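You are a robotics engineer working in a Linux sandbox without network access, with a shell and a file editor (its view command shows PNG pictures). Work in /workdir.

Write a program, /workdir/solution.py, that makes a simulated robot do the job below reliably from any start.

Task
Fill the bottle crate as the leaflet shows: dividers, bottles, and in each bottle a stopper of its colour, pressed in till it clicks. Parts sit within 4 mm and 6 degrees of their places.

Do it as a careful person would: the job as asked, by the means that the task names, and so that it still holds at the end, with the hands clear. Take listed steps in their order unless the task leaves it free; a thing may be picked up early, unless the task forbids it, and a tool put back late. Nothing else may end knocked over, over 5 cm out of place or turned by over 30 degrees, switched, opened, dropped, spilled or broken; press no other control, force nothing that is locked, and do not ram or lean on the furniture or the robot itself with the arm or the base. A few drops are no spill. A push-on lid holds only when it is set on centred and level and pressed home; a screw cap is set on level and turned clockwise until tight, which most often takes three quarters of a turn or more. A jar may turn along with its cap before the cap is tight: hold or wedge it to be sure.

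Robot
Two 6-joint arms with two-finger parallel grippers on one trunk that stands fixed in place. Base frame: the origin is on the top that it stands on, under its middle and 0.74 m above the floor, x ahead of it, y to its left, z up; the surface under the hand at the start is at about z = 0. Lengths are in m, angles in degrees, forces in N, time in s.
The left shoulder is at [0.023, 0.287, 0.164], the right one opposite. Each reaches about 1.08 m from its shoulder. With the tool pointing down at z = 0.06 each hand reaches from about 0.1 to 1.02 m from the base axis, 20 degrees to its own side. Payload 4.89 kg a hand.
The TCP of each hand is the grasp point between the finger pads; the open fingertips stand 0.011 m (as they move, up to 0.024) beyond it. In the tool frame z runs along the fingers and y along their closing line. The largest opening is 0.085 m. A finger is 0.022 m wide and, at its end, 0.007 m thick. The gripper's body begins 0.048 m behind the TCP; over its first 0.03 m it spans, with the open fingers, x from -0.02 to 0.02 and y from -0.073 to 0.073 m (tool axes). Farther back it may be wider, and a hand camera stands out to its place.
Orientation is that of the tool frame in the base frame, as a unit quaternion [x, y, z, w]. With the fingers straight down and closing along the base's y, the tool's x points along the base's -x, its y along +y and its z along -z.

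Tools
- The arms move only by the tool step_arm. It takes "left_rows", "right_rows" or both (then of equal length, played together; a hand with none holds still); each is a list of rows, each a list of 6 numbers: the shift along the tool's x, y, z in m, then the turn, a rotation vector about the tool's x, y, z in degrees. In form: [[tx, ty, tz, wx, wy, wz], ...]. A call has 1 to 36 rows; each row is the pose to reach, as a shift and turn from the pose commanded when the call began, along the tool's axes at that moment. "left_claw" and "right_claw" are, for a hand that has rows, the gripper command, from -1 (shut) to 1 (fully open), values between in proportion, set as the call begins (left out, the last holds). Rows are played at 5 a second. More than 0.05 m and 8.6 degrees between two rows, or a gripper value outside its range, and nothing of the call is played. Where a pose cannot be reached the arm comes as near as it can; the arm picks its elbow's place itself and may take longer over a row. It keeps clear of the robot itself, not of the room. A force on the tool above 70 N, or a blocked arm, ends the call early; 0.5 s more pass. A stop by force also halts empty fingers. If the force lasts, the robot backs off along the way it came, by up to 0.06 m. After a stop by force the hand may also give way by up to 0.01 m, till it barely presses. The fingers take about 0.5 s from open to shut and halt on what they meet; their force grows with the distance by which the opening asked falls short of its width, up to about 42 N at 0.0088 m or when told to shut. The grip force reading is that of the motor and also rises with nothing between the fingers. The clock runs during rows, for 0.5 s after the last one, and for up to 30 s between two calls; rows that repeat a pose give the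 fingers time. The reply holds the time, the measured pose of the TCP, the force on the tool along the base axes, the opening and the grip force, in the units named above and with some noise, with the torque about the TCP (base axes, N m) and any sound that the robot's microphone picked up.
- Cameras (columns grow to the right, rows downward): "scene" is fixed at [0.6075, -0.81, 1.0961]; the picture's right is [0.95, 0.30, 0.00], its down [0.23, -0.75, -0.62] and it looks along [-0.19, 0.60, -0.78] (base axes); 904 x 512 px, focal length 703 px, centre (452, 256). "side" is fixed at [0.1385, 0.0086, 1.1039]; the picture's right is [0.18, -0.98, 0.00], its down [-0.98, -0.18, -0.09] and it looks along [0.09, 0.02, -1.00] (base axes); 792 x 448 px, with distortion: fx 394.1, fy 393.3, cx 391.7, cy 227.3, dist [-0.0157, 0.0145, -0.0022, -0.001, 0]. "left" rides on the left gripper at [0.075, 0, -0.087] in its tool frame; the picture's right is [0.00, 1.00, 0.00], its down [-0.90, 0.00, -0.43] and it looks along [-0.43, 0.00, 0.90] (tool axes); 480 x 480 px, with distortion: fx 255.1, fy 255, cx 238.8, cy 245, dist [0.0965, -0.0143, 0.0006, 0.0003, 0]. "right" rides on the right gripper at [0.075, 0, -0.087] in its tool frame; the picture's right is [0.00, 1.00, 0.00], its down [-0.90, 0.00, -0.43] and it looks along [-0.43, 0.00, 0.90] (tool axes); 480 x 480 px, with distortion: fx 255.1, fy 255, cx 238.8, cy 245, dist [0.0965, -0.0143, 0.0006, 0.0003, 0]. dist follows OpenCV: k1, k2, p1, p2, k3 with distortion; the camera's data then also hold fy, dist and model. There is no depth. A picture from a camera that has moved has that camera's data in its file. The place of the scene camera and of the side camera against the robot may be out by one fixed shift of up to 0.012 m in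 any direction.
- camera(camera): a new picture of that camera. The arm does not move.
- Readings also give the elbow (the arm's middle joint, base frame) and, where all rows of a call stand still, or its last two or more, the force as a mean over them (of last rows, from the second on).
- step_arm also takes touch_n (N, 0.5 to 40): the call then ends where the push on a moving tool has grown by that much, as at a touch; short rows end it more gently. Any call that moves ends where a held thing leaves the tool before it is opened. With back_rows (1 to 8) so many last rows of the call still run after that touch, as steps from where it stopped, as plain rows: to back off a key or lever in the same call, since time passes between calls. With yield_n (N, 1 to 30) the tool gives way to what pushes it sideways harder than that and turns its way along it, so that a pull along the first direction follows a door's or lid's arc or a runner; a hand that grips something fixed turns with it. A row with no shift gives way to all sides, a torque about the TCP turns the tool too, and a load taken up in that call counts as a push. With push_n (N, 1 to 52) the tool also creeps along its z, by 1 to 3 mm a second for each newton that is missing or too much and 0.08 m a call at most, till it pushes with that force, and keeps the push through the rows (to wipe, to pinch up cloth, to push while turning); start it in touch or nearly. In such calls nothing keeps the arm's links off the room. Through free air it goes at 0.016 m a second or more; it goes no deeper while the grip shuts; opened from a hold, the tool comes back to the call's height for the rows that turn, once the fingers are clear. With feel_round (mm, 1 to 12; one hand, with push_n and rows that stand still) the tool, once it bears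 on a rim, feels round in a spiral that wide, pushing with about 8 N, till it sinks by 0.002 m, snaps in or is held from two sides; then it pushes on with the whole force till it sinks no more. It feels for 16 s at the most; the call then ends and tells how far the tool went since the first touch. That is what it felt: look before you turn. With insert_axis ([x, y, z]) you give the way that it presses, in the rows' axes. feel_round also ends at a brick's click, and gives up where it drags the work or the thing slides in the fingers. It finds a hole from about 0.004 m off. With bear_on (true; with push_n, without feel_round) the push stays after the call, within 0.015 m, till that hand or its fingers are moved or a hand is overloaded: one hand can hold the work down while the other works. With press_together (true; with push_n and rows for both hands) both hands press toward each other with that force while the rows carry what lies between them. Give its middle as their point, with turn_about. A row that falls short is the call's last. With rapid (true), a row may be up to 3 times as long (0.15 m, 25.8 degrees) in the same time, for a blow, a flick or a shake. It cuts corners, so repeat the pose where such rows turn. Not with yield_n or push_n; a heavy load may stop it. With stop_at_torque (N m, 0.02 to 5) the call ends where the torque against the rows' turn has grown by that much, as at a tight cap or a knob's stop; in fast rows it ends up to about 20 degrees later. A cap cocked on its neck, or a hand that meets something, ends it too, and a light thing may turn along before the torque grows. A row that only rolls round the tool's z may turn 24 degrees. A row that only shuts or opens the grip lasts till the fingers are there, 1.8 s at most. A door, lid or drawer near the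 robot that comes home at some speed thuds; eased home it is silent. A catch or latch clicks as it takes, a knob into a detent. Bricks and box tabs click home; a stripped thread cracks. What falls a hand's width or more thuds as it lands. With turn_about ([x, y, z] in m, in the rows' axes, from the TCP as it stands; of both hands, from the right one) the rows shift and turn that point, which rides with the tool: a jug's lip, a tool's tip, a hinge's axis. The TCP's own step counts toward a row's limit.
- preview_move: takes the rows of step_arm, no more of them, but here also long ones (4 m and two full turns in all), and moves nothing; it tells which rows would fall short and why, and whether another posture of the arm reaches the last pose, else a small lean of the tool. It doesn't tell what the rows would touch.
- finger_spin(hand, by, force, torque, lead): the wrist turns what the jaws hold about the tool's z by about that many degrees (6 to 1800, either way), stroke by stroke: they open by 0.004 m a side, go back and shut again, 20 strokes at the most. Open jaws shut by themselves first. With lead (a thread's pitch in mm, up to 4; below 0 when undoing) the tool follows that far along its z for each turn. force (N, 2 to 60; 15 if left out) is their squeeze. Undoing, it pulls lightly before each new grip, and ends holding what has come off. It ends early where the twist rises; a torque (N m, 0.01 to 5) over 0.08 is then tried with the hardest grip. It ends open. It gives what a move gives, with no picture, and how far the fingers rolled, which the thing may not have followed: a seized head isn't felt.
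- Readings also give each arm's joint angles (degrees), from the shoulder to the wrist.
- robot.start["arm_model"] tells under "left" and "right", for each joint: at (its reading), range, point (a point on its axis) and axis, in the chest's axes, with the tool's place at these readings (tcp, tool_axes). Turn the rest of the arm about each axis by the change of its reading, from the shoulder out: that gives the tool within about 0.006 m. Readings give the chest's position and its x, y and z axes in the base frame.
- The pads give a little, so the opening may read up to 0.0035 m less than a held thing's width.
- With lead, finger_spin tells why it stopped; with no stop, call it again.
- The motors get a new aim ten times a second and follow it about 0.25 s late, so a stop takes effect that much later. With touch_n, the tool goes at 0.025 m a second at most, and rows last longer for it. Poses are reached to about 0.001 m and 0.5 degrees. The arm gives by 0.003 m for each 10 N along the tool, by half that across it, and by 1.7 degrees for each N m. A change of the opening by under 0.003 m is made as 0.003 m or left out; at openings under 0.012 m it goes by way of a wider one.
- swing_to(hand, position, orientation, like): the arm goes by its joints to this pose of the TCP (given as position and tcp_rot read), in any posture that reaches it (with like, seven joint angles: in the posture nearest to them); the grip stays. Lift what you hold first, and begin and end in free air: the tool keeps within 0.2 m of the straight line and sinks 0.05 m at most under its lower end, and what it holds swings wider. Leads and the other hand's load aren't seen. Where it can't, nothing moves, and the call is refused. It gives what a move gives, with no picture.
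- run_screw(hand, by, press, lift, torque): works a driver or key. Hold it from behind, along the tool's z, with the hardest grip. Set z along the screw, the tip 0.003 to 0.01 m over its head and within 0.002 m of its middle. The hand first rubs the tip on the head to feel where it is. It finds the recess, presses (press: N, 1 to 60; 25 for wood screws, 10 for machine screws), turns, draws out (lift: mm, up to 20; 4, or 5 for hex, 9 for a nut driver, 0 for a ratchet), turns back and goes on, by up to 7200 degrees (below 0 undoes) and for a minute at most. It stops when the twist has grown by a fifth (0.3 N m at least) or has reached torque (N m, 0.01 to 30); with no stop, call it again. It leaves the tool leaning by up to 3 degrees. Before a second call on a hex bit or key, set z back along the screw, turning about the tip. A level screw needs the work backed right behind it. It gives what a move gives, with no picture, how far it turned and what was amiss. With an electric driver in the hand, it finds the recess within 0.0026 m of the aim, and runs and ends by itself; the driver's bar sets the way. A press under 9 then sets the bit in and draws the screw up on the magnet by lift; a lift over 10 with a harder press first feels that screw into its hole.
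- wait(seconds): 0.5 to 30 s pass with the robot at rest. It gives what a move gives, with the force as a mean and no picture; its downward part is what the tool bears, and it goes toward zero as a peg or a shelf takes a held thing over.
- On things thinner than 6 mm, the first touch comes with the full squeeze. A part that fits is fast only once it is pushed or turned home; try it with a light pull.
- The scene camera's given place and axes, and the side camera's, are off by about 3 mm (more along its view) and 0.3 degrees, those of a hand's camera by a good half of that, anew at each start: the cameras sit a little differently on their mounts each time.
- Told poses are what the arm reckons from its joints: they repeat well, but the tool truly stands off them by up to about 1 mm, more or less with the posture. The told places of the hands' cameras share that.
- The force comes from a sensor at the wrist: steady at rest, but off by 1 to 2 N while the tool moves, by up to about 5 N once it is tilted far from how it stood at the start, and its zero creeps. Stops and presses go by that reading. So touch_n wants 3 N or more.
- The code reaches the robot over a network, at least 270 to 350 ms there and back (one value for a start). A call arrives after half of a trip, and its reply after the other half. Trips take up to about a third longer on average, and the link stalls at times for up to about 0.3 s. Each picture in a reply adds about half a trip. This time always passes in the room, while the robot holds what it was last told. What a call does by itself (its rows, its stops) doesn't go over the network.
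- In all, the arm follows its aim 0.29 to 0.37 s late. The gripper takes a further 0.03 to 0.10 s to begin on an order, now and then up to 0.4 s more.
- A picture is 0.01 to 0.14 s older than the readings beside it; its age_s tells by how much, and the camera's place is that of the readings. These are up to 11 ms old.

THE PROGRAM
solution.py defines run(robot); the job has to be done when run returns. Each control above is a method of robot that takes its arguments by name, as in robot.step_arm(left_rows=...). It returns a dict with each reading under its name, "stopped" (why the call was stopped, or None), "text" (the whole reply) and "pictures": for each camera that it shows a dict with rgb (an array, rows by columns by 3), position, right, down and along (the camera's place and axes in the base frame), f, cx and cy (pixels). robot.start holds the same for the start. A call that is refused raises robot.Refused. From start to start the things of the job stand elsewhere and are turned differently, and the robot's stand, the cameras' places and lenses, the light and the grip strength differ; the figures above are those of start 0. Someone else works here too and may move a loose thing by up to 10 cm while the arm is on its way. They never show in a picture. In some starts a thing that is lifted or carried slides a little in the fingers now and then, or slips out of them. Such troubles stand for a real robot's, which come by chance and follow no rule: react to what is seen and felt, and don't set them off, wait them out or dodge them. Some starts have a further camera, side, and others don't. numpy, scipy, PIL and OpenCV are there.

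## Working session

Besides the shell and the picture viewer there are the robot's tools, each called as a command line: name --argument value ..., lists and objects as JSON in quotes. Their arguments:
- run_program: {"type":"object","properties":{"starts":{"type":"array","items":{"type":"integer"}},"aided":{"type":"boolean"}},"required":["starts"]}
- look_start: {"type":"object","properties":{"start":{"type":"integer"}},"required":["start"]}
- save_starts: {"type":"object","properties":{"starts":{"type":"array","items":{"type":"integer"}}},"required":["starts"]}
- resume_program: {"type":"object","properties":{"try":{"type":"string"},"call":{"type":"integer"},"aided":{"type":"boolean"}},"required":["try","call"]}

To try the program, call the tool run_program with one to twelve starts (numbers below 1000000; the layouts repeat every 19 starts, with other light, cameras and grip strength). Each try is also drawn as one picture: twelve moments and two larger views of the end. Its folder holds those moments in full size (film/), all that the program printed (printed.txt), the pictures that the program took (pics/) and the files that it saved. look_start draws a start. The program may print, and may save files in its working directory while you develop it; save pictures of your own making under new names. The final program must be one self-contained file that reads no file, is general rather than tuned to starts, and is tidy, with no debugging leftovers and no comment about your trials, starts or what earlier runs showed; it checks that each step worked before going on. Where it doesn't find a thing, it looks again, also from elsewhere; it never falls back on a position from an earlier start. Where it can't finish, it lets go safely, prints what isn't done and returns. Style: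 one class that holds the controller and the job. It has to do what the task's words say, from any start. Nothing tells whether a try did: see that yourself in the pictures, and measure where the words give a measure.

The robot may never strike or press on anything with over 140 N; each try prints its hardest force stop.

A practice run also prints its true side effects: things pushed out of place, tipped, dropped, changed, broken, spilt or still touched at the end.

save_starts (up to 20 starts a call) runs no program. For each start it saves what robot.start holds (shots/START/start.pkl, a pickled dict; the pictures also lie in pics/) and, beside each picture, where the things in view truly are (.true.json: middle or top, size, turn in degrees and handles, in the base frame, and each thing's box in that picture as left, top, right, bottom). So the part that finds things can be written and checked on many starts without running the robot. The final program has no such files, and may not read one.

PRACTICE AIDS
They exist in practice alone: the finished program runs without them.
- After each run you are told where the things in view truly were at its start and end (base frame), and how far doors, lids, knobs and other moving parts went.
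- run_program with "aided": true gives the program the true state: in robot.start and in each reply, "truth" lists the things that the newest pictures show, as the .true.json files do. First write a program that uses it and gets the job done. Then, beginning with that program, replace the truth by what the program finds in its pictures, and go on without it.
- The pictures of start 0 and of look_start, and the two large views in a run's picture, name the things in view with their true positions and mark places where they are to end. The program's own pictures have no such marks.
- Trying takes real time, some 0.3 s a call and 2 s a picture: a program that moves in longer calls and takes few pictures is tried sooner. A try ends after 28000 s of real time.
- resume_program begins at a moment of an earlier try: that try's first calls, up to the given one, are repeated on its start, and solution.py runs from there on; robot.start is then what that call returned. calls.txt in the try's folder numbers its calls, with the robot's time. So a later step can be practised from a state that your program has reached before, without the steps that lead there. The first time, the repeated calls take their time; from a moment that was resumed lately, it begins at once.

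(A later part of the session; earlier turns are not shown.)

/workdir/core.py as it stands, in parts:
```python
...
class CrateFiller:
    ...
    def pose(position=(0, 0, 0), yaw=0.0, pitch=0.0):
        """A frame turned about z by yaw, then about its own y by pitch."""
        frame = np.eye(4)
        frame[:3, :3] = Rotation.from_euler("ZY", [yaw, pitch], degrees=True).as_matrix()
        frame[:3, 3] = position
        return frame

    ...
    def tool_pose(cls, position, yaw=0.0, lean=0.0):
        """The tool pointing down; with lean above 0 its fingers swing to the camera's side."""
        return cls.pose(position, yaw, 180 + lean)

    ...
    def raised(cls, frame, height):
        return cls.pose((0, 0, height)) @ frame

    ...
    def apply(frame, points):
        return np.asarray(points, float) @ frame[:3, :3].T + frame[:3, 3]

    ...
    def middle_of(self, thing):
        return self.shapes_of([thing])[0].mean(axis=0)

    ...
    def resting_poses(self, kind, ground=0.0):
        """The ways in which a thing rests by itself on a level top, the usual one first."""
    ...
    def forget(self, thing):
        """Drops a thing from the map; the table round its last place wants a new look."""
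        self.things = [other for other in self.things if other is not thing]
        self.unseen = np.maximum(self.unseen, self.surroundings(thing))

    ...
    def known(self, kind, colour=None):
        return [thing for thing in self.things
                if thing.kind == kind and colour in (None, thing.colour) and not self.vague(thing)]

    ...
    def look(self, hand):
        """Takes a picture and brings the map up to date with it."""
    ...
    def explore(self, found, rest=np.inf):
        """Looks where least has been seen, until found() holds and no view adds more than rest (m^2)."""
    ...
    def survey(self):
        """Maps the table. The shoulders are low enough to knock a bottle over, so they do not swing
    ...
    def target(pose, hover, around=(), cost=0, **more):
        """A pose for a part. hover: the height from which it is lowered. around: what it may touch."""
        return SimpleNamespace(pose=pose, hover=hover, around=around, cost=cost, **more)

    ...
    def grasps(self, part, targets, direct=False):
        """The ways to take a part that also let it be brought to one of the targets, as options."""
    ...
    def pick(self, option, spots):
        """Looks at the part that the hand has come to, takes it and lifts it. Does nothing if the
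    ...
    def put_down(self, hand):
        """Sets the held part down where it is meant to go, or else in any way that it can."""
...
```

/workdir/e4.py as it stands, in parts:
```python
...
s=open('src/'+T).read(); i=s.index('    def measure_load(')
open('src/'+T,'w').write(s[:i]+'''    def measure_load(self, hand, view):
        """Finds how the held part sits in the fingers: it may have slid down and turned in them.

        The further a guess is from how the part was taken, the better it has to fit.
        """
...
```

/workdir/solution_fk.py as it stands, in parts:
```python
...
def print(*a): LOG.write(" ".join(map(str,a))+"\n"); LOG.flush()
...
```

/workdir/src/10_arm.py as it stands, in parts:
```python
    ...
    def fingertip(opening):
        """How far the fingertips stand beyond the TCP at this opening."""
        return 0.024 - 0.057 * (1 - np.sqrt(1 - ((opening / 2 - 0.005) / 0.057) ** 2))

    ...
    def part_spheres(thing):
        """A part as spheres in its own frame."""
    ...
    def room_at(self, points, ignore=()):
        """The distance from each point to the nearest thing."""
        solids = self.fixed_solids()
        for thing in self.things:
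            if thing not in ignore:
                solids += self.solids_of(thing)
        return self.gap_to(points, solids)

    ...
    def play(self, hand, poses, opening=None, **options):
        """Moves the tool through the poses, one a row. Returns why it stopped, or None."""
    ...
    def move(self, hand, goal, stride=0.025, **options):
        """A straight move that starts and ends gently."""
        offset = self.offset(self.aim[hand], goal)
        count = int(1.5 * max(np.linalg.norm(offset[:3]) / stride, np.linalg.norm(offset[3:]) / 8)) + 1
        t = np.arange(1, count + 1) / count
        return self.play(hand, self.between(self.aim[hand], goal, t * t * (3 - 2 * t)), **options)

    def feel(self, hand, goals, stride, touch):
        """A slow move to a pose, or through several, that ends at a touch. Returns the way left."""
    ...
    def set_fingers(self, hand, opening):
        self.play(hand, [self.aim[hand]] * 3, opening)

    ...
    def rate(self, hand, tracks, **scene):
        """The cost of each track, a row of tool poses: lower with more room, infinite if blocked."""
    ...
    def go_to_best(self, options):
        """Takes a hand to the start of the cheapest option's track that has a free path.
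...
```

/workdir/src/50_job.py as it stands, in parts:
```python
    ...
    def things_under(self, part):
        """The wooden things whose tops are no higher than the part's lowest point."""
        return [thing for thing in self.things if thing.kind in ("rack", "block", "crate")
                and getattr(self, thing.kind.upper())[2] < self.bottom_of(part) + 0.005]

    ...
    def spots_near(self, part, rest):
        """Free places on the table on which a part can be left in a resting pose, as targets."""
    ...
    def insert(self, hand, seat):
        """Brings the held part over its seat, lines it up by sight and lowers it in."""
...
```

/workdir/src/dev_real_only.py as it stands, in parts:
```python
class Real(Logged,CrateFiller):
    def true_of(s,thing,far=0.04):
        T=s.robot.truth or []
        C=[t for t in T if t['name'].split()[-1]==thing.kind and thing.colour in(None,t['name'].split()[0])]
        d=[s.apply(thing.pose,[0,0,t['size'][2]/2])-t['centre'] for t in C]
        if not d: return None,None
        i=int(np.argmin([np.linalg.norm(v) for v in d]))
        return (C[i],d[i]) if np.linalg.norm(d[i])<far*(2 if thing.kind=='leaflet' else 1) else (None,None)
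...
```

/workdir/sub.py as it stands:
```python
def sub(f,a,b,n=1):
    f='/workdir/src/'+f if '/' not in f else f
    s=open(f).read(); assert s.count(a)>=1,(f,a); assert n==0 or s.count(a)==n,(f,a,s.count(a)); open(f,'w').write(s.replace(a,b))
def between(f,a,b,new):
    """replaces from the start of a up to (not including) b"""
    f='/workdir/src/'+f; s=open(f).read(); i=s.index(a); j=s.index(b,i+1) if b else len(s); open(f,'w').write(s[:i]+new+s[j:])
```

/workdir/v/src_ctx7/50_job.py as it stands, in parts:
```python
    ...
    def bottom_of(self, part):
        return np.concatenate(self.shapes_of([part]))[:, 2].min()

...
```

```bash
cd /workdir && grep -n -i "drag\|can be reached" runs/023_start23/log.txt | head -40 | cut -c1-200; cat src/dev_common.py src/dev_real_only.py
```

```text
272:  drag stopper [0.491, -0.044, 0.015]
278:Trying again: no stopper can be reached.
284:  drag stopper [0.488, -0.05, 0.007]
290:Trying again: no stopper can be reached.
296:  drag stopper [0.494, -0.05, 0.006]
302:Trying again: no stopper can be reached.
319:  drag stopper [0.512, -0.042, 0.015]
325:Trying again: no stopper can be reached.
342:  drag stopper [0.513, -0.044, 0.015]
348:Trying again: no stopper can be reached.
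354:  drag stopper [0.509, -0.042, 0.015]
361:Trying again: no stopper can be reached.
367:  drag stopper [0.496, -0.041, 0.015]
376:Trying again: no stopper can be reached.
379:  drag stopper [0.497, -0.052, 0.015]
385:Trying again: no stopper can be reached.
396:  drag stopper [0.493, -0.051, 0.006]
404:Trying again: no stopper can be reached.
407:  drag stopper [0.487, -0.086, 0.015]
415:Trying again: no stopper can be reached.

import pickle, time, traceback, builtins
LOG=open("log.txt","w")
def print(*a): LOG.write(" ".join(map(str,a))+"\n"); LOG.flush()
def r3(v,n=3): return np.round(np.array(v,float),n).tolist()
class Spy:
    """logs calls, keeps pictures"""
    def __init__(s,robot):
        s.r=robot; s.start=robot.start; s.Refused=robot.Refused; s.shots=[]; s.truth=robot.start.get('truth'); s.c=None; s.n=0; s.state=robot.start
    def step_arm(s,**k):
        r=s.r.step_arm(**k); s.n+=1; s.state=r
        h='left' if 'left_rows' in k else 'right'
        extra=[l for l in r['text'].split('\n') if not re.match(r'(t:|left|right|chest|truth)',l)]
        o={a:b for a,b in k.items() if 'rows' not in a}
        tgt=s.c.displaced(s.c.aim[h],np.array(k[h+'_rows'][-1])); m=s.c.pose(r[h+'_position']); m[:3,:3]=Rotation.from_quat(r[h+'_tcp_rot']).as_matrix()
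        print(f"    #{s.n} t{r['t']} {h[0]} n{len(k[h+'_rows'])}",{a:round(b,2) for a,b in o.items()},r[h+'_position'],'e',r3(s.c.offset(tgt,m)*[1e3,1e3,1e3,1,1,1],1),'F',r[h+'_wrist_force'],'T',r[h+'_torque'],'w',r[h+'_gripper_width'],' | '.join(extra).replace(' hand): the force on the tool changed by as much as was asked; the commanded pose now lies on the row',') TOUCH')[:150])
        return r
    def camera(s,camera):
        r=s.r.camera(camera=camera); s.n+=1; s.truth=r.get('truth'); c=s.c
        p=dict(r['pictures'][camera]); 
        p['rgb']=None
        L=c.held[camera]
        s.shots.append(dict(n=s.n,hand=camera,pic=p,truth=s.truth,tag=getattr(c,'tag',''),caller=[f.name for f in traceback.extract_stack()[-4:-1]],
            state={k:v for k,v in c.state.items() if k not in('pictures','truth','arm_model','text')},
            things=[(t.kind,t.colour,t.pose.copy(),t.serial) for t in c.things],flags={t.serial:(t.askew,t.measured,t.packed) for t in c.things},fallen=set(c.fallen),held=L and (L.thing.serial,L.grip.copy()),mount=c.mount[camera].copy()))
        print(f"    #{s.n} picture {len(s.shots)-1} {camera}")
        return r
    def preview_move(s,**k):
        r=s.r.preview_move(**k); s.n+=1
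        if 'short' in r['text']: print('    PREVIEW',r['text'][:20],r['text'][r['text'].find('('):][:150])
        return r
    def __getattr__(s,k): return getattr(s.r,k)
def add(s,kind,colour,P):
    x=s.new_thing(kind,colour); x.pose=P; s.things.append(x); return x
class Logged:
    add=add
    def complete(s,seat):
        s.tag=f"{seat.kind} {seat.colour} {r3(seat.pose[:2,3])}"; print("STEP",s.tag,"cpu %.0f"%time.process_time()); ok=super().complete(seat); print("RESULT",s.tag,ok); return ok
    def pick(s,o,spots): print('  pick',o.hand,o.part.kind,r3(o.part.pose[:2,3]),'lean %.0f cost %.2f'%(180-s.tilt_of(o.track[-1]),o.cost)); return super().pick(o,spots)
    def insert(s,*a): print('  insert'); return super().insert(*a)
    def put_down(s,*a): print('  put_down'); return super().put_down(*a)
    def advance(s,seat):
        try: return super().advance(seat)
        except (RuntimeError,s.robot.Refused): raise
        except Exception: print('CRASH',traceback.format_exc()); raise
    def drag(s,p): print('  drag',p.kind,r3(p.pose[:3,3])); return super().drag(p)
    def press_home(s,*a): print('  press'); return super().press_home(*a)
def drive(robot,cls):
    spy=Spy(robot); c=cls(spy); spy.c=c
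    try: c.run(); print('END t',c.state['t'],'cpu %.0f'%time.process_time())
    except Exception: print('CRASH',traceback.format_exc())
    if getattr(robot,'fake',0)!=1: pickle.dump(dict(shots=spy.shots,start=dict(robot.start)),open('shots.pkl','wb'))
    return c
class Real(Logged,CrateFiller):
    def true_of(s,thing,far=0.04):
        T=s.robot.truth or []
        C=[t for t in T if t['name'].split()[-1]==thing.kind and thing.colour in(None,t['name'].split()[0])]
        d=[s.apply(thing.pose,[0,0,t['size'][2]/2])-t['centre'] for t in C]
        if not d: return None,None
        i=int(np.argmin([np.linalg.norm(v) for v in d]))
        return (C[i],d[i]) if np.linalg.norm(d[i])<far*(2 if thing.kind=='leaflet' else 1) else (None,None)
    def err(s,thing):
        t,d=s.true_of(thing)
        if t is None: return 'notruth'
        e=f"err {r3(d*1e3,1)} tilt {s.tilt_of(thing.pose):.1f}/{t['tilt']}"
        if thing.kind in('crate','divider'): e+=f" dyaw {(s.yaw_of(thing.pose)-t['yaw']+90)%180-90:.1f}"
        return e
    def study(s,view):
        before=list(s.things); super().study(view)
        nm=lambda x:f"{x.colour or ''} {x.kind}#{x.serial} {r3(x.pose[:2,3])}"
        for x in before:
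            if x not in s.things: print('      gone',nm(x),s.err(x))
        for x in s.things:
            if x not in before: print('      new',nm(x),'askew'*x.askew,s.err(x),'GHOST' if s.robot.truth and s.true_of(x)[0] is None else '')
            elif x.askew: print('      askew',nm(x),len(x.clues),s.err(x))
    def fit(s,view,*a):
        r=super().fit(view,*a); view.shares=getattr(view,'shares',[])+[round(float(r),2)]; return r
    def measure(s,thing,view):
        b=thing.pose.copy(); view.shares=[]; ok=super().measure(thing,view)
        print(f"  measure {thing.kind}#{thing.serial} {ok} share {max(view.shares,default=-1):.2f} moved {r3((thing.pose-b)[:3,3]*1e3,1)}",s.err(thing)); return ok
    def measure_load(s,hand,view):
        L=s.held[hand]; b=L.grip.copy(); view.shares=[]; r=super().measure_load(hand,view)
        print(f"  measure_load {L.thing.kind} {view.shares} change {r3(s.offset(b,L.grip)*[1e3,1e3,1e3,1,1,1],1)}",s.err(L.thing)); return r
    def calibrate(s,view):
        super().calibrate(view); print('  calibrate',view.hand,'%.2f'%s.mount_trust[view.hand],r3(s.offset(s.told_mount[view.hand],s.mount[view.hand])*[1e3,1e3,1e3,1,1,1],1))
CLS=Real
def run(robot): return drive(robot,CLS)
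```

```bash
cd /workdir && sed -n 268,430p runs/023_start23/log.txt | cut -c1-190 | grep -v "picture" | head -130
```

```text
    #207 t446.4 l n8 {'push_n': 22} [0.3384, 0.0036, 0.1976] e [-0.2, 0.8, 1.4, -0.3, 0.3, 0.0] F [-1.7, 1.8, 23.4] T [0.2, 0.05, -0.01] w 0.0 heard: snap
    #208 t448.1 l n3 {} [0.3368, 0.0029, 0.2273] e [-0.9, -0.2, 10.5, -0.1, -0.1, 0.1] F [0.0, -0.2, -0.4] T [0.05, 0.0, 0.0] w 0.0 
RESULT stopper cream [-0.062, 0.031] True
STEP stopper cream [-0.062, -0.031] cpu 44
  drag stopper [0.491, -0.044, 0.015]
    #210 t453.6 l n11 {'left_claw': -1.0} [0.5153, -0.0397, 0.0938] e [0.7, 0.6, -0.0, 0.1, 0.1, -0.1] F [0.5, -0.6, -0.5] T [0.08, 0.07, 0.0] w 0.0 
    #211 t459.0 l n28 {'touch_n': 3} [0.5154, -0.0399, 0.0531] e [0.6, 0.8, -14.3, 0.1, 0.1, -0.1] F [0.4, -0.4, 0.8] T [0.04, 0.06, 0.02] w 0.0 stopped in row 23 (left) TOUCH's line, as far
    #212 t464.0 l n20 {'push_n': 4} [0.4655, -0.0394, 0.0529] e [0.5, -0.2, 0.2, 0.0, -0.0, -0.0] F [0.2, -0.4, 0.3] T [0.08, 0.04, 0.0] w 0.0 
    #213 t465.8 l n4 {'left_claw': 0.18} [0.4649, -0.0396, 0.1129] e [0.0, -0.6, 0.2, 0.0, -0.0, -0.0] F [-0.8, 0.4, -0.9] T [-0.05, -0.12, -0.01] w 0.0504 
Trying again: no stopper can be reached.
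    #215 t468.5 l n3 {'left_claw': 0.52} [0.4649, -0.0397, 0.1127] e [-0.1, -0.5, 0.4, -0.0, -0.0, -0.0] F [-1.0, 0.3, -1.1] T [-0.04, -0.14, 0.0] w 0.0644 
    #216 t469.7 l n1 {} [0.4649, -0.0397, 0.1127] e [-0.1, -0.5, 0.4, -0.0, -0.0, -0.0] F [-0.7, 0.3, -1.1] T [-0.05, -0.1, -0.01] w 0.0644 
    #218 t474.9 r n16 {'right_claw': 1.0} [0.4607, -0.2994, 0.3705] e [-0.6, -0.5, -0.7, -0.2, -0.0, -0.1] F [-0.4, -1.1, -0.6] T [0.13, -0.03, 0.03] w 0.0853 
      new cream stopper#827 [0.488, -0.05]  err [1.7, -1.5, 0.5] tilt 62.0/61 
  drag stopper [0.488, -0.05, 0.007]
    #221 t479.8 l n5 {'left_claw': -1.0} [0.5052, -0.0378, 0.0945] e [0.4, -0.1, 0.2, -0.0, 0.4, -0.0] F [-0.5, 0.1, -0.2] T [-0.02, -0.06, 0.02] w 0.0 
    #222 t485.1 l n27 {'touch_n': 3} [0.5053, -0.0381, 0.0559] e [0.1, 0.1, -14.4, -0.0, 0.4, -0.0] F [-0.7, -1.0, 0.2] T [0.15, -0.08, 0.01] w 0.0 stopped in row 22 (left) TOUCH's line, as 
    #223 t490.2 l n20 {'push_n': 4} [0.4551, -0.0374, 0.0498] e [0.6, -0.3, 6.1, 0.1, -0.2, 0.1] F [-0.5, -1.2, -0.3] T [0.19, -0.08, 0.01] w 0.0 
    #224 t492.0 l n4 {'left_claw': 0.18} [0.4551, -0.0372, 0.1099] e [0.2, -0.0, -0.1, 0.0, 0.0, -0.0] F [-0.4, -0.2, -0.5] T [0.04, -0.05, -0.02] w 0.0504 
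Trying again: no stopper can be reached.
    #226 t494.7 l n3 {'left_claw': 0.52} [0.4551, -0.0372, 0.1099] e [0.2, -0.0, -0.1, 0.0, 0.0, -0.0] F [-0.2, -0.4, -0.3] T [0.08, -0.01, -0.02] w 0.0644 
    #227 t495.9 l n1 {} [0.4551, -0.0372, 0.1099] e [0.2, -0.0, -0.1, 0.0, 0.0, -0.0] F [-0.3, -0.2, -0.6] T [0.04, -0.02, -0.01] w 0.0644 
    #229 t498.2 r n1 {'right_claw': 1.0} [0.4605, -0.2992, 0.3707] e [-0.6, -0.2, -1.0, -0.1, 0.0, -0.0] F [-0.5, -1.0, -0.5] T [0.13, -0.03, 0.04] w 0.0853 
      new cream stopper#870 [0.494, -0.05]  err [1.4, -2.2, 0.5] tilt 62.0/61 
  drag stopper [0.494, -0.05, 0.006]
    #232 t503.8 l n8 {'left_claw': -1.0} [0.5027, -0.0312, 0.0947] e [-0.2, -0.0, -0.0, -0.1, -0.1, -0.3] F [0.2, -0.6, 0.3] T [0.09, 0.01, 0.01] w 0.0 
    #233 t509.2 l n27 {'touch_n': 3} [0.5026, -0.0314, 0.0557] e [-0.3, -0.2, -14.2, -0.1, -0.1, -0.1] F [-0.9, -0.7, 1.0] T [0.12, -0.1, 0.02] w 0.0 stopped in row 23 (left) TOUCH's line, a
    #234 t514.2 l n20 {'push_n': 4} [0.4528, -0.0314, 0.0421] e [-0.1, 0.2, 13.6, 0.0, 0.0, -0.0] F [-0.2, -0.3, 0.4] T [0.06, -0.02, 0.0] w 0.0 
    #235 t516.0 l n4 {'left_claw': 0.18} [0.4525, -0.0316, 0.1024] e [-0.0, -0.4, -0.3, 0.0, 0.0, -0.0] F [0.2, -0.9, 0.2] T [0.13, 0.01, -0.03] w 0.0508 
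Trying again: no stopper can be reached.
    #237 t518.8 l n3 {'left_claw': 0.52} [0.4525, -0.0316, 0.1021] e [-0.0, -0.4, -0.0, 0.0, 0.0, -0.0] F [0.2, -0.9, 0.1] T [0.15, 0.0, -0.02] w 0.0648 
    #238 t520.0 l n1 {} [0.4525, -0.0316, 0.1021] e [-0.0, -0.4, -0.0, 0.0, 0.0, -0.0] F [0.3, -0.7, 0.2] T [0.11, 0.03, -0.02] w 0.0648 
    #240 t522.2 r n1 {'right_claw': 1.0} [0.4605, -0.2992, 0.3707] e [-0.6, -0.2, -1.0, -0.1, 0.0, -0.0] F [-0.4, -1.0, -0.9] T [0.09, -0.02, 0.04] w 0.0853 
    #243 t527.1 l n13 {'left_claw': 1.0} [0.33, 0.3004, 0.3699] e [0.3, 0.1, 0.2, 0.0, -0.3, -0.0] F [0.8, -0.2, -2.3] T [0.15, 0.13, 0.05] w 0.0853 
    #246 t531.1 r n10 {'right_claw': 1.0} [0.3299, -0.5996, 0.3705] e [-0.2, 0.2, -0.6, -0.1, -0.2, -0.1] F [0.1, -1.1, -0.5] T [0.13, 0.06, -0.01] w 0.0853 
    #249 t535.5 l n12 {'left_claw': 1.0} [0.3294, 0.0005, 0.37] e [0.6, 0.5, 0.2, 0.1, 0.0, 0.1] F [0.9, 0.2, 0.0] T [0.01, 0.14, -0.02] w 0.0853 
    #252 t541.2 l n14 {'left_claw': 1.0} [0.59, 0.4506, 0.3694] e [0.3, 0.2, 0.8, -0.0, -0.1, -0.1] F [1.2, -0.3, -1.3] T [0.1, 0.15, 0.08] w 0.0853 
    #255 t550.6 l n36 {'left_claw': 1.0} [0.5916, -0.088, 0.4122] e [0.1, 0.2, 0.6, -0.1, -0.1, 0.0] F [-0.5, -0.5, 0.9] T [0.11, -0.06, -0.01] w 0.0853 
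    #256 t552.2 l n3 {'left_claw': 1.0} [0.5894, -0.1495, 0.37] e [-0.2, 0.7, -0.1, -0.0, -0.1, -0.2] F [-0.2, 0.1, 1.2] T [0.08, -0.04, -0.02] w 0.0853 
      new cream stopper#985 [0.512, -0.042]  err [0.4, -1.7, 0.0] tilt 90.0/90 
  drag stopper [0.512, -0.042, 0.015]
    #259 t558.1 l n10 {'left_claw': -1.0} [0.5123, -0.0173, 0.0938] e [-0.4, 0.2, -0.0, -0.0, 0.3, -0.1] F [0.0, -0.5, 0.3] T [0.09, 0.0, 0.02] w 0.0 
    #260 t563.6 l n28 {'touch_n': 3} [0.5125, -0.0177, 0.0534] e [-0.1, -0.1, -14.6, -0.1, 0.4, -0.1] F [-0.4, -0.3, 0.6] T [0.06, -0.06, 0.02] w 0.0 stopped in row 23 (left) TOUCH's line, a
    #261 t568.5 l n20 {'push_n': 4} [0.4618, -0.0176, 0.0404] e [0.2, 0.6, 13.0, 0.0, -0.0, -0.0] F [0.7, 0.4, -0.4] T [-0.03, 0.09, 0.01] w 0.0 
    #262 t570.3 l n4 {'left_claw': 0.18} [0.4619, -0.0175, 0.1008] e [-0.1, -0.0, -0.4, 0.4, -0.4, 0.0] F [-0.4, -0.7, -0.2] T [0.09, -0.05, 0.0] w 0.05 
Trying again: no stopper can be reached.
    #264 t573.1 l n3 {'left_claw': 0.51} [0.4619, -0.0175, 0.1005] e [-0.1, -0.0, -0.1, 0.3, -0.5, 0.0] F [-0.4, -0.6, 0.2] T [0.08, -0.06, -0.01] w 0.064 
    #265 t574.3 l n1 {} [0.4619, -0.0175, 0.1005] e [-0.1, -0.0, -0.1, 0.3, -0.5, 0.0] F [-0.4, -0.7, -0.1] T [0.1, -0.05, -0.01] w 0.064 
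    #267 t578.4 r n10 {'right_claw': 1.0} [0.4604, -0.2989, 0.3707] e [-0.9, 0.0, -1.1, -0.1, -0.1, -0.0] F [-0.6, -1.8, -0.9] T [0.18, -0.07, 0.0] w 0.0853 
    #270 t584.9 l n20 {'left_claw': 1.0} [0.3299, 0.2992, 0.3708] e [-0.4, -0.4, -1.0, -0.2, 0.1, -0.1] F [1.2, 0.0, -1.9] T [0.09, 0.17, 0.08] w 0.0848 
    #273 t589.0 r n10 {'right_claw': 1.0} [0.33, -0.6, 0.3708] e [0.3, -0.0, -0.8, -0.1, -0.2, -0.1] F [-1.2, -0.7, -0.3] T [0.08, -0.12, 0.05] w 0.0853 
    #276 t593.6 l n12 {'left_claw': 1.0} [0.3289, -0.0013, 0.3701] e [1.1, -1.3, 0.3, -0.3, -0.3, -0.2] F [0.0, 0.6, -0.2] T [-0.05, 0.02, 0.01] w 0.0848 
    #279 t599.5 l n14 {'left_claw': 1.0} [0.59, 0.4487, 0.3727] e [-0.2, -0.4, -3.0, -0.1, -0.2, 0.1] F [0.4, -0.5, -1.2] T [0.12, 0.03, 0.03] w 0.0848 
    #282 t608.8 l n36 {'left_claw': 1.0} [0.4738, -0.0548, 0.5282] e [0.6, -0.4, 3.9, 0.1, -0.3, -0.1] F [-1.2, -0.6, 1.3] T [0.17, -0.18, 0.02] w 0.0848 
    #283 t611.0 l n6 {'left_claw': 1.0} [0.5903, -0.1493, 0.3698] e [-0.8, -0.0, -0.1, -0.1, -0.1, 0.1] F [-0.9, -0.3, 0.9] T [0.11, -0.13, 0.01] w 0.0848 
      new cream stopper#1109 [0.513, -0.044]  err [0.9, -1.5, 0.0] tilt 90.0/90 
  drag stopper [0.513, -0.044, 0.015]
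    #286 t617.2 l n10 {'left_claw': -1.0} [0.5137, -0.0197, 0.094] e [-0.7, -0.8, -0.2, 0.2, 0.0, 0.2] F [0.0, -1.0, 0.1] T [0.17, 0.0, 0.02] w 0.0 
    #287 t622.6 l n28 {'touch_n': 3} [0.5136, -0.0196, 0.0532] e [-0.9, -0.7, -14.4, 0.0, -0.2, 0.2] F [-0.3, 0.2, 0.6] T [-0.01, -0.03, 0.03] w 0.0 stopped in row 23 (left) TOUCH's line, as
    #288 t627.6 l n20 {'push_n': 4} [0.4642, -0.0195, 0.0419] e [0.0, -0.6, 11.3, 0.1, -0.1, -0.0] F [0.0, -0.2, 0.3] T [0.05, -0.01, 0.02] w 0.0 
    #289 t629.4 l n4 {'left_claw': 0.18} [0.4637, -0.0195, 0.1022] e [-0.1, 0.5, -0.3, 0.1, 0.2, -0.0] F [0.2, -0.6, -0.1] T [0.09, 0.02, -0.02] w 0.0504 
Trying again: no stopper can be reached.
    #291 t632.2 l n3 {'left_claw': 0.52} [0.4637, -0.0196, 0.1019] e [0.0, 0.5, -0.0, -0.0, 0.2, -0.0] F [0.0, -0.5, -0.1] T [0.08, -0.01, -0.02] w 0.0644 
    #292 t633.4 l n1 {} [0.4637, -0.0196, 0.1019] e [0.0, 0.5, -0.0, -0.0, 0.2, -0.0] F [-0.1, -0.7, -0.4] T [0.11, -0.02, -0.02] w 0.0644 
    #294 t637.5 r n10 {'right_claw': 1.0} [0.46, -0.2997, 0.3718] e [0.4, 0.1, -1.8, -0.0, -0.3, 0.0] F [-0.4, -1.5, -0.7] T [0.18, -0.05, -0.01] w 0.0853 
      new cream stopper#1153 [0.509, -0.042]  err [0.9, -1.5, 0.0] tilt 90.0/90 
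  drag stopper [0.509, -0.042, 0.015]
    #298 t644.3 l n11 {} [0.2871, 0.1347, 0.3889] e [-1.3, 0.6, 0.5, -0.1, 0.2, 0.1] F [0.3, -0.9, -0.1] T [0.14, 0.04, 0.0] w 0.0644 
    #300 t647.9 r n11 {'right_claw': -1.0} [0.5102, -0.0167, 0.0963] e [-1.8, 0.8, -2.5, -0.1, -0.1, -0.2] F [0.0, 0.0, 0.2] T [0.01, 0.01, 0.0] w 0.0 
    #301 t653.5 r n29 {'touch_n': 3} [0.5107, -0.0183, 0.0532] e [-0.3, 0.0, -14.4, -0.2, -0.1, -0.2] F [0.0, 0.9, 1.3] T [-0.14, 0.03, 0.0] w 0.0 stopped in row 24 (right) TOUCH's line, as 
    #302 t658.5 r n20 {'push_n': 4} [0.464, -0.0358, 0.0443] e [0.4, -0.4, 8.9, 0.1, -0.1, -0.0] F [0.0, 0.3, 0.2] T [-0.02, 0.0, -0.02] w 0.0 
    #303 t660.3 r n4 {'right_claw': 0.18} [0.4637, -0.0354, 0.1043] e [-0.3, 0.4, 0.0, -0.1, 0.1, 0.0] F [0.4, 0.1, 0.0] T [-0.01, 0.08, -0.04] w 0.0504 
Trying again: no stopper can be reached.
    #305 t663.1 r n3 {'right_claw': 0.52} [0.4637, -0.0354, 0.1041] e [-0.3, 0.4, 0.2, -0.1, 0.1, 0.0] F [0.4, 0.3, -0.2] T [-0.05, 0.07, -0.04] w 0.0644 
    #306 t664.2 r n1 {} [0.4637, -0.0354, 0.1041] e [-0.3, 0.4, 0.2, -0.1, 0.1, 0.0] F [0.2, 0.2, 0.2] T [-0.03, 0.03, -0.03] w 0.0644 
    #308 t668.0 r n9 {'right_claw': 1.0} [0.4584, -0.1493, 0.3693] e [-0.3, 1.7, 0.6, -0.1, -0.1, 0.2] F [-0.3, -1.2, -0.1] T [0.17, -0.02, -0.02] w 0.0853 
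      new cream stopper#1198 [0.496, -0.041]  err [2.5, -0.9, -0.0] tilt 90.0/90 
  drag stopper [0.496, -0.041, 0.015]
    #312 t674.5 r n8 {} [0.2899, -0.1299, 0.545] e [-1.6, 1.6, 0.4, 0.0, 0.3, 0.4] F [0.5, 0.5, 0.3] T [-0.07, 0.08, -0.02] w 0.0853 
    #314 t678.0 l n11 {'left_claw': -1.0} [0.4952, -0.0166, 0.0925] e [-1.0, 0.9, 1.3, -0.3, -0.1, 0.1] F [-0.4, 0.0, 0.5] T [0.01, -0.07, 0.01] w 0.0 
    #315 t683.5 l n28 {'touch_n': 3} [0.4955, -0.0174, 0.0529] e [-0.1, 1.1, -14.1, -0.2, -0.1, 0.1] F [0.0, -0.9, 1.1] T [0.14, -0.03, 0.01] w 0.0 stopped in row 23 (left) TOUCH's line, as 
    #316 t688.4 l n20 {'push_n': 4} [0.4566, -0.0492, 0.047] e [-0.6, 0.3, 5.9, -0.0, 0.0, -0.0] F [0.0, 0.0, 0.0] T [0.02, 0.0, -0.01] w 0.0 
    #317 t690.2 l n4 {'left_claw': 0.18} [0.4564, -0.0491, 0.1065] e [-0.2, 0.1, 0.5, -0.0, 0.0, -0.0] F [-0.5, -0.5, -0.7] T [0.1, -0.08, -0.01] w 0.05 
      gone cream stopper#1198 [0.496, -0.041] err [-9.5, 15.1, 2.0] tilt 90.0/62
      new cream stopper#1220 [0.497, -0.052]  err [0.9, -0.3, 2.0] tilt 90.0/62 
Trying again: no stopper can be reached.
    #319 t693.1 l n3 {'left_claw': 0.51} [0.4564, -0.0491, 0.1063] e [-0.2, 0.1, 0.7, -0.0, 0.0, -0.1] F [-0.4, -0.4, -0.8] T [0.08, -0.07, -0.01] w 0.064 
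    #320 t694.3 l n1 {} [0.4564, -0.0492, 0.1063] e [-0.1, 0.2, 0.7, -0.0, 0.0, -0.0] F [-0.8, -0.4, -0.7] T [0.08, -0.11, -0.01] w 0.064 
  drag stopper [0.497, -0.052, 0.015]
    #322 t699.1 l n8 {'left_claw': -1.0} [0.5132, -0.0349, 0.093] e [0.1, -0.2, 0.8, 0.0, 0.2, -0.2] F [-0.5, 0.1, -0.1] T [-0.02, -0.07, 0.01] w 0.0 
    #323 t704.3 l n28 {'touch_n': 3} [0.5129, -0.0351, 0.0557] e [0.4, 0.1, -16.9, 0.0, 0.2, -0.2] F [-0.6, -0.5, 1.3] T [0.09, -0.07, 0.0] w 0.0 stopped in row 21 (left) TOUCH's line, as fa
    #324 t709.2 l n20 {'push_n': 4} [0.4661, -0.0522, 0.0481] e [-0.1, -0.2, 7.6, -0.0, -0.2, 0.0] F [0.0, -0.3, -0.7] T [0.07, -0.02, -0.01] w 0.0 
    #325 t711.0 l n4 {'left_claw': 0.18} [0.4658, -0.052, 0.1076] e [-0.1, 0.3, 0.5, 0.0, 0.2, -0.0] F [0.1, -0.1, -0.2] T [0.03, 0.0, 0.0] w 0.0504 
Trying again: no stopper can be reached.
    #327 t714.0 l n3 {'left_claw': 0.52} [0.4658, -0.052, 0.1074] e [-0.1, 0.3, 0.7, 0.0, 0.2, -0.0] F [-0.2, 0.1, -0.3] T [-0.01, -0.03, 0.0] w 0.0644 
    #328 t715.2 l n1 {} [0.4658, -0.052, 0.1074] e [-0.1, 0.3, 0.7, 0.0, 0.2, -0.0] F [-0.1, 0.2, 0.0] T [-0.02, -0.02, -0.01] w 0.0644 
    #330 t719.1 r n9 {'right_claw': 1.0} [0.4574, -0.3007, 0.3703] e [1.6, 2.2, 0.2, -0.2, 0.5, 0.3] F [-1.1, -0.9, -0.9] T [0.1, -0.1, 0.05] w 0.0853 
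      new cream stopper#1263 [0.489, -0.059]  err [-1.4, -3.4, 2.0] tilt 90.0/61 
    #334 t729.7 l n12 {} [0.4685, 0.0309, 0.5279] e [-1.7, 0.4, 0.6, 0.3, 0.2, -0.0] F [-0.5, -0.7, 0.0] T [0.12, -0.08, -0.01] w 0.0644 
    #336 t734.7 r n18 {'right_claw': 0.08} [0.4931, -0.0579, 0.0856] e [1.4, -1.0, -0.6, 0.1, 0.3, 0.1] F [0.4, 0.0, 1.5] T [0.01, 0.13, -0.03] w 0.0463 
  pick right stopper [0.489, -0.059] lean 15 cost 2.73
  measure stopper#1263 True share 0.78 moved [1.1, -1.7, -8.5] err [1.2, 1.6, 0.5] tilt 62.0/61
  drag stopper [0.493, -0.051, 0.006]
    #339 t742.1 r n12 {'right_claw': -1.0} [0.5147, -0.0524, 0.0951] e [-0.5, -1.1, -0.4, 0.1, -0.1, 0.1] F [0.1, 0.1, -0.9] T [-0.02, 0.02, -0.02] w 0.0 
    #340 t747.5 r n27 {'touch_n': 3} [0.5153, -0.0521, 0.0562] e [-0.5, -1.8, -14.7, 0.1, -0.1, 0.1] F [-0.8, 0.2, 0.5] T [-0.01, -0.09, -0.02] w 0.0 stopped in row 23 (right) TOUCH's line, 
    #341 t752.5 r n20 {'push_n': 4} [0.4679, -0.0695, 0.0536] e [0.1, 0.5, 2.6, 0.2, 0.0, -0.0] F [-1.5, -0.2, 2.7] T [0.01, 0.0, -0.02] w 0.0 
    #342 t754.3 r n4 {'right_claw': 0.18} [0.4678, -0.0696, 0.1129] e [0.0, 0.1, 0.7, 0.0, 0.0, -0.0] F [-0.3, 0.4, -0.1] T [-0.05, -0.02, -0.03] w 0.0496 
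      gone cream stopper#1263 [0.493, -0.051] err [6.2, 38.6, -1.5] tilt 62.0/90
      new cream stopper#1299 [0.487, -0.086]  err [1.2, 0.0, 0.0] tilt 90.0/90 
Trying again: no stopper can be reached.
    #344 t757.0 r n3 {'right_claw': 0.5} [0.4679, -0.0696, 0.1127] e [0.1, 0.1, 0.9, 0.0, 0.0, -0.0] F [-0.2, 0.1, 0.0] T [0.01, -0.01, -0.03] w 0.0636 
    #345 t758.2 r n1 {} [0.4679, -0.0696, 0.1127] e [0.1, 0.1, 0.9, 0.0, 0.0, -0.0] F [0.0, 0.2, -0.3] T [-0.02, 0.0, -0.03] w 0.0636 
  drag stopper [0.487, -0.086, 0.015]
    #347 t762.5 r n5 {'right_claw': -1.0} [0.5097, -0.0938, 0.093] e [0.1, 0.1, 0.8, 0.0, -0.3, -0.0] F [-0.8, 0.1, -0.4] T [-0.01, -0.1, -0.02] w 0.0 
    #348 t767.8 r n28 {'touch_n': 3} [0.5101, -0.0935, 0.0533] e [0.2, -0.4, -14.5, 0.0, -0.3, -0.0] F [-0.1, 0.0, 0.2] T [0.0, 0.01, 0.0] w 0.0 stopped in row 22 (right) TOUCH's line, as fa
    #349 t772.8 r n20 {'push_n': 4} [0.4718, -0.1255, 0.0475] e [-0.1, -0.1, 5.8, 0.0, 0.0, 0.0] F [0.4, 0.5, -0.1] T [-0.05, 0.09, -0.03] w 0.0 
    #350 t774.5 r n4 {'right_claw': 0.18} [0.4714, -0.1259, 0.1075] e [-0.0, 0.6, -0.0, 0.0, 0.0, 0.0] F [0.4, 0.7, -0.5] T [-0.07, 0.07, -0.03] w 0.05 
      gone cream stopper#1299 [0.487, -0.086] err [11.2, -14.0, 2.0] tilt 90.0/61
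      new cream stopper#1319 [0.479, -0.082]  err [0.9, 0.7, 0.5] tilt 62.0/61 
Trying again: no stopper can be reached.
    #352 t777.3 r n3 {'right_claw': 0.51} [0.4715, -0.1258, 0.1073] e [-0.0, 0.4, 0.2, 0.0, 0.0, 0.0] F [0.6, 0.9, -0.5] T [-0.11, 0.1, -0.03] w 0.064 
    #353 t778.5 r n1 {} [0.4715, -0.1258, 0.1073] e [-0.0, 0.4, 0.2, 0.0, 0.0, 0.0] F [0.2, 0.3, -0.3] T [-0.03, 0.05, -0.02] w 0.064 
    #355 t789.4 r n18 {'right_claw': 0.08} [0.4814, -0.0808, 0.0868] e [0.6, 0.3, 0.2, 0.1, 0.0, -0.1] F [0.5, 0.7, 1.5] T [-0.09, 0.11, -0.06] w 0.0461 
  pick right stopper [0.479, -0.082] lean 13 cost 1.88
  measure stopper#1319 True share 0.85 moved [0.2, -0.8, 0.0] err [1.0, -0.4, 0.5] tilt 62.0/61
    #357 t793.1 r n1 {} [0.4849, -0.0799, 0.0707] e [0.3, 0.4, 0.3, 0.2, -0.0, -0.0] F [0.4, 0.1, 1.9] T [-0.03, 0.12, -0.04] w 0.0461 
    #358 t795.7 r n8 {'touch_n': 5} [0.4931, -0.0764, 0.0336] e [0.2, 0.4, -0.1, 0.2, -0.0, -0.0] F [1.0, 0.6, 1.4] T [-0.1, 0.18, -0.04] w 0.0461 
    #359 t797.7 r n3 {'right_claw': -1.0} [0.4931, -0.0764, 0.0337] e [0.1, 0.4, -0.2, 0.2, -0.0, -0.0] F [0.6, 0.2, 2.0] T [-0.08, 0.16, -0.04] w 0.0293 
    #360 t799.4 r n3 {} [0.4929, -0.0768, 0.0535] e [0.6, 0.1, 0.4, 0.2, -0.0, -0.0] F [0.7, -0.1, 1.5] T [0.01, 0.16, -0.05] w 0.0293 
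  put_down
```

```bash
cd /workdir && cp -r src v/src_ctx9 && cat > /tmp/ed.py <<'EOF'
import sys; sys.path.insert(0,'/workdir')
from sub import *
between('50_job.py','    def drag(self, part):','    # ------------------------------------------------------------------ the job','''    def ways_out(self, part, ignore):
        """Shifts that take a part toward the open, the best first, each with its cost."""
        spheres = self.part_spheres(part)
        centres = self.apply(part.pose, spheres[:, :3])
        shifts = np.array([self.pose(yaw=yaw)[:3, 0] for yaw in range(0, 360, 20)]) * 0.05
        rooms = np.array([self.room_at(centres + share * shifts[:, None], ignore) - spheres[:, 3]
                          for share in (0.2, 0.5, 1)])
        goal = self.spots_near(part, self.pose())[0].pose[:3, 3]
        costs = 2 * np.linalg.norm(self.middle_of(part) + shifts - goal, axis=1)
        costs -= 20 * np.minimum(rooms.min(axis=2), 0.03).sum(axis=0)
        return [(self.pose(shifts[index]), costs[index]) for index in np.argsort(costs)]

    def drag(self, part):
        """Draws a part that lies too close to something toward the open: a stopper in any pinch that
        there is room for, and otherwise the part under the shut fingertips."""
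        ignore, middle = [part, *self.things_under(part)], self.middle_of(part)
        spheres = self.part_spheres(part)
        top = np.max(self.apply(part.pose, spheres[:, :3])[:, 2] + spheres[:, 3])
        contacts = [(0, top, 0, 3)]
        if part.kind == "stopper":
            contacts += [(0.048, middle[2] - 0.006, aside, 50 * abs(aside)) for aside in (-0.008, 0, 0.008)]
        options = []
        for opening, height, aside, handicap in contacts:
            poses = [self.tool_pose((*middle[:2], height), yaw, lean)
                     @ self.pose((aside, 0, -self.fingertip(0)))
                     for yaw in range(0, 360, 20) for lean in (-20, 0, 20)]
            for hand, (shift, detour) in itertools.product(self.HANDS, self.ways_out(part, ignore)[:4]):
                tracks = np.array([[self.raised(pose, 0.04), pose, shift @ pose] for pose in poses])
                costs = self.rate(hand, tracks, opening=opening, ignore=ignore) + detour + handicap
                options += [self.option(hand, track, cost, opening, ignore, shift=shift)
                            for track, cost in zip(tracks, costs)]
        option = self.go_to_best(options)
        if option is None:
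            return
        hand, touch = option.hand, option.track[1]
        if option.opening:
            self.feel(hand, touch, 0.003, 4)
            self.set_fingers(hand, 0)
            self.feel(hand, self.raised(option.shift @ self.aim[hand], 0.003), 0.004, 8)
            self.set_fingers(hand, option.opening)
        elif self.feel(hand, self.raised(touch, middle[2] - top), 0.002, 3):
            way = self.between(self.aim[hand], option.shift @ self.aim[hand], np.linspace(0, 1, 20))
            self.play(hand, way, push_n=4)
        self.move(hand, self.raised(self.aim[hand], 0.06), opening=0.05)
        self.look(hand)

''')
EOF
cat sub.py; python3 /tmp/ed.py && sed -n '/def ways_out/,/the job/p' src/50_job.py | tail -8; grep -n "def middle_of" -A12 src/*.py | head -40
```

```text
def sub(f,a,b,n=1):
    f='/workdir/src/'+f if '/' not in f else f
    s=open(f).read(); assert s.count(a)>=1,(f,a); assert n==0 or s.count(a)==n,(f,a,s.count(a)); open(f,'w').write(s.replace(a,b))
def between(f,a,b,new):
    """replaces from the start of a up to (not including) b"""
    f='/workdir/src/'+f; s=open(f).read(); i=s.index(a); j=s.index(b,i+1) if b else len(s); open(f,'w').write(s[:i]+new+s[j:])
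            self.set_fingers(hand, option.opening)
        elif self.feel(hand, self.raised(touch, middle[2] - top), 0.002, 3):
            way = self.between(self.aim[hand], option.shift @ self.aim[hand], np.linspace(0, 1, 20))
            self.play(hand, way, push_n=4)
        self.move(hand, self.raised(self.aim[hand], 0.06), opening=0.05)
        self.look(hand)

    # ------------------------------------------------------------------ the job
src/30_find.py:35:    def middle_of(self, thing):
src/30_find.py-36-        return self.shapes_of([thing])[0].mean(axis=0)
src/30_find.py-37-
src/30_find.py-38-    def bottom_of(self, thing):
src/30_find.py-39-        return np.concatenate(self.shapes_of([thing]))[:, 2].min()
src/30_find.py-40-
src/30_find.py-41-    def resting_poses(self, kind, ground=0.0):
src/30_find.py-42-        """The ways in which a thing rests by itself on a level top, the usual one first."""
src/30_find.py-43-        if kind == "stopper":
src/30_find.py-44-            rests = (0, 0), (0.015, 90), (0.03, 180), (0.0065, self.STOPPER_LYING_TILT)
src/30_find.py-45-            return [self.pose((0, 0, ground + height), 0, tilt) for height, tilt in rests]
src/30_find.py-46-        if kind == "divider":
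src/30_find.py-47-            on_end = self.pose((-self.DIVIDER[2] / 2, 0, ground + self.DIVIDER[0] / 2), 0, 90)
```

```bash
cd /workdir && cat > /tmp/ed.py <<'EOF'
import sys; sys.path.insert(0,'/workdir')
from sub import *
sub('50_job.py','''            contacts += [(0.048, middle[2] - 0.006, aside, 50 * abs(aside)) for aside in (-0.008, 0, 0.008)]
        options = []
''','''            low = self.bottom_of(part) + 0.008
            contacts += [(0.048, low, aside, 50 * abs(aside)) for aside in (-0.008, 0, 0.008)]
        options, ways = [], self.ways_out(part, ignore)[:4]
''')
sub('50_job.py','itertools.product(self.HANDS, self.ways_out(part, ignore)[:4])','itertools.product(self.HANDS, ways)')
EOF
python3 /tmp/ed.py && ./mk real && echo ok
```

```text
ok
```

run_program --starts '[23]' --aided true

```text
start 23: the program ran to its end; ended at 659 s after 318 calls; force stops 0; side effects: none; picture: runs/024_start23/film.png
truly, at the start (base frame, m): slotted divider middle [0.528, -0.208, 0.044], turned -31.0 degrees; slotted divider middle [0.499, -0.256, 0.044], turned -31.0 degrees; cream liqueur bottle middle [0.269, 0.092, 0.075], turned 120.0 degrees; cream liqueur bottle middle [0.259, 0.324, 0.075], turned -70.0 degrees; red liqueur bottle middle [0.192, 0.194, 0.075], turned -164.0 degrees; red liqueur bottle middle [0.438, 0.023, 0.075], turned 69.0 degrees; green liqueur bottle middle [0.167, 0.062, 0.075], turned -145.0 degrees; green liqueur bottle middle [0.389, 0.149, 0.075], turned -64.0 degrees; cream stopper middle [0.016, -0.124, 0.015], turned -173.0 degrees; cream stopper middle [0.476, -0.05, 0.015], turned -23.0 degrees; red stopper middle [0.123, -0.059, 0.015], turned 2.0 degrees; red stopper middle [0.405,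 -0.375, 0.015], turned 117.0 degrees; green stopper middle [0.374, -0.238, 0.015], turned -119.0 degrees; green stopper middle [0.149, -0.325, 0.015], turned -97.0 degrees; leaflet middle [0.619, 0.125, 0.133], turned -89.0 degrees; divider rack middle [0.514, -0.232, 0.013], turned -31.0 degrees
truly, at the end (base frame, m): slotted divider middle [0.308, -0.028, 0.04], turned 0.0 degrees; slotted divider middle [0.309, -0.091, 0.04], turned 0.0 degrees; cream liqueur bottle middle [0.339, 0.001, 0.083], turned 110.0 degrees; cream liqueur bottle middle [0.278, 0.002, 0.083], turned -94.0 degrees; red liqueur bottle middle [0.277, -0.059, 0.083], turned 150.0 degrees; red liqueur bottle middle [0.339, -0.06, 0.083], turned 44.0 degrees; green liqueur bottle middle [0.339, -0.121, 0.083], turned -180.0 degrees; green liqueur bottle middle [0.278, -0.121, 0.083], turned -70.0 degrees; cream stopper middle [0.278, 0.002, 0.159], turned -155.0 degrees; cream stopper middle [0.339, 0.001, 0.159], turned -27.0 degrees; red stopper middle [0.277, -0.059, 0.159], turned 34.0 degrees; red stopper middle [0.339, -0.06, 0.159], turned 120.0 degrees; green stopper middle [0.339, -0.121, 0.159], turned -101.0 degrees; green stopper middle [0.278, -0.121, 0.159], turned -89.0 degrees; bottle crate middle [0.308, -0.06, 0.035], turned -90.0 degrees
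```

```bash
cd /workdir && ./story runs/024_start23 "" 600 | cut -c1-300; grep -n -A22 "  drag" runs/024_start23/log.txt | cut -c1-180 | head -50
```

```text
END t 658.0 cpu 51
```

```bash
cd /workdir && cat src/dev_drop_tail.py; cat > src/dev_drag_tail.py <<'EOF'
class Drag(Real):
    def run(s):
        s.tag='drag'; s.survey()
        leaf=s.known('leaflet')[0]
        for k,colour in enumerate(s.COLUMNS):
            try:
                st=min(s.known('stopper',colour),key=lambda t:np.linalg.norm(t.pose[:2,3]-leaf.pose[:2,3]))
                rest=s.resting_poses('stopper')[1]
                spots=[s.target(leaf.pose@s.pose((x,-0.093-d,0),yaw)@rest,0.04,cost=20*d) for x in np.arange(-0.18,0.19,0.04) for d in (0.03,0.035,0.04,0.05,0.06) for yaw in (0,45,90,135,180,225,270,315)[k::3]]
                spots=[t for t in spots if s.room_at(t.pose[None,:3,3],[leaf,st])[0]>0.03]
                o=s.go_to_best(s.grasps(st,spots)); s.pick(o,spots); s.put_down(o.hand)
                for rep in range(2):
                    t,_=s.true_of(st); print('BEFORE',t and (t['centre'],t['tilt']))
                    s.drag(st); s.forget(st); s.explore(s.all_found)
                    st=min(s.known('stopper',colour),key=lambda t:np.linalg.norm(t.pose[:2,3]-st.pose[:2,3]))
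                    t,_=s.true_of(st); print('AFTER',t and (t['centre'],t['tilt']))
            except Exception: print('OOPS',traceback.format_exc())
CLS=Drag
EOF
./mk real drag
```

```text
class Drop(Real):
    ODDS=dict(divider=1,bottle=.5,stopper=.5); due=None; armed=False
    def complete(s,seat):
        if not hasattr(s,'rng'): s.rng=np.random.default_rng(int(s.robot.start['pictures']['left']['rgb'].sum()))
        s.armed=s.rng.uniform()<s.ODDS[seat.kind]; ok=super().complete(seat)
        if not ok: s.withdraw()
        return ok or not any(s.held.values())
    def play(s,hand,poses,opening=None,**k):
        if s.held[hand] and s.armed and not k:
            if s.due is None: s.due=int(s.rng.integers(2,14))
            if s.due<len(poses):
                n,s.due,s.armed=s.due,None,False; L=s.held[hand]
                if n: super().play(hand,poses[:n])
                print('DROP',L.thing.kind,r3((s.aim[hand]@L.grip)[:3,3]))
                super().play(hand,poses[n:n+1],L.hold.width+.008); return super().play(hand,[s.aim[hand]]*3,0)
            s.due-=len(poses)
        return super().play(hand,poses,opening,**k)
CLS=Drop
```

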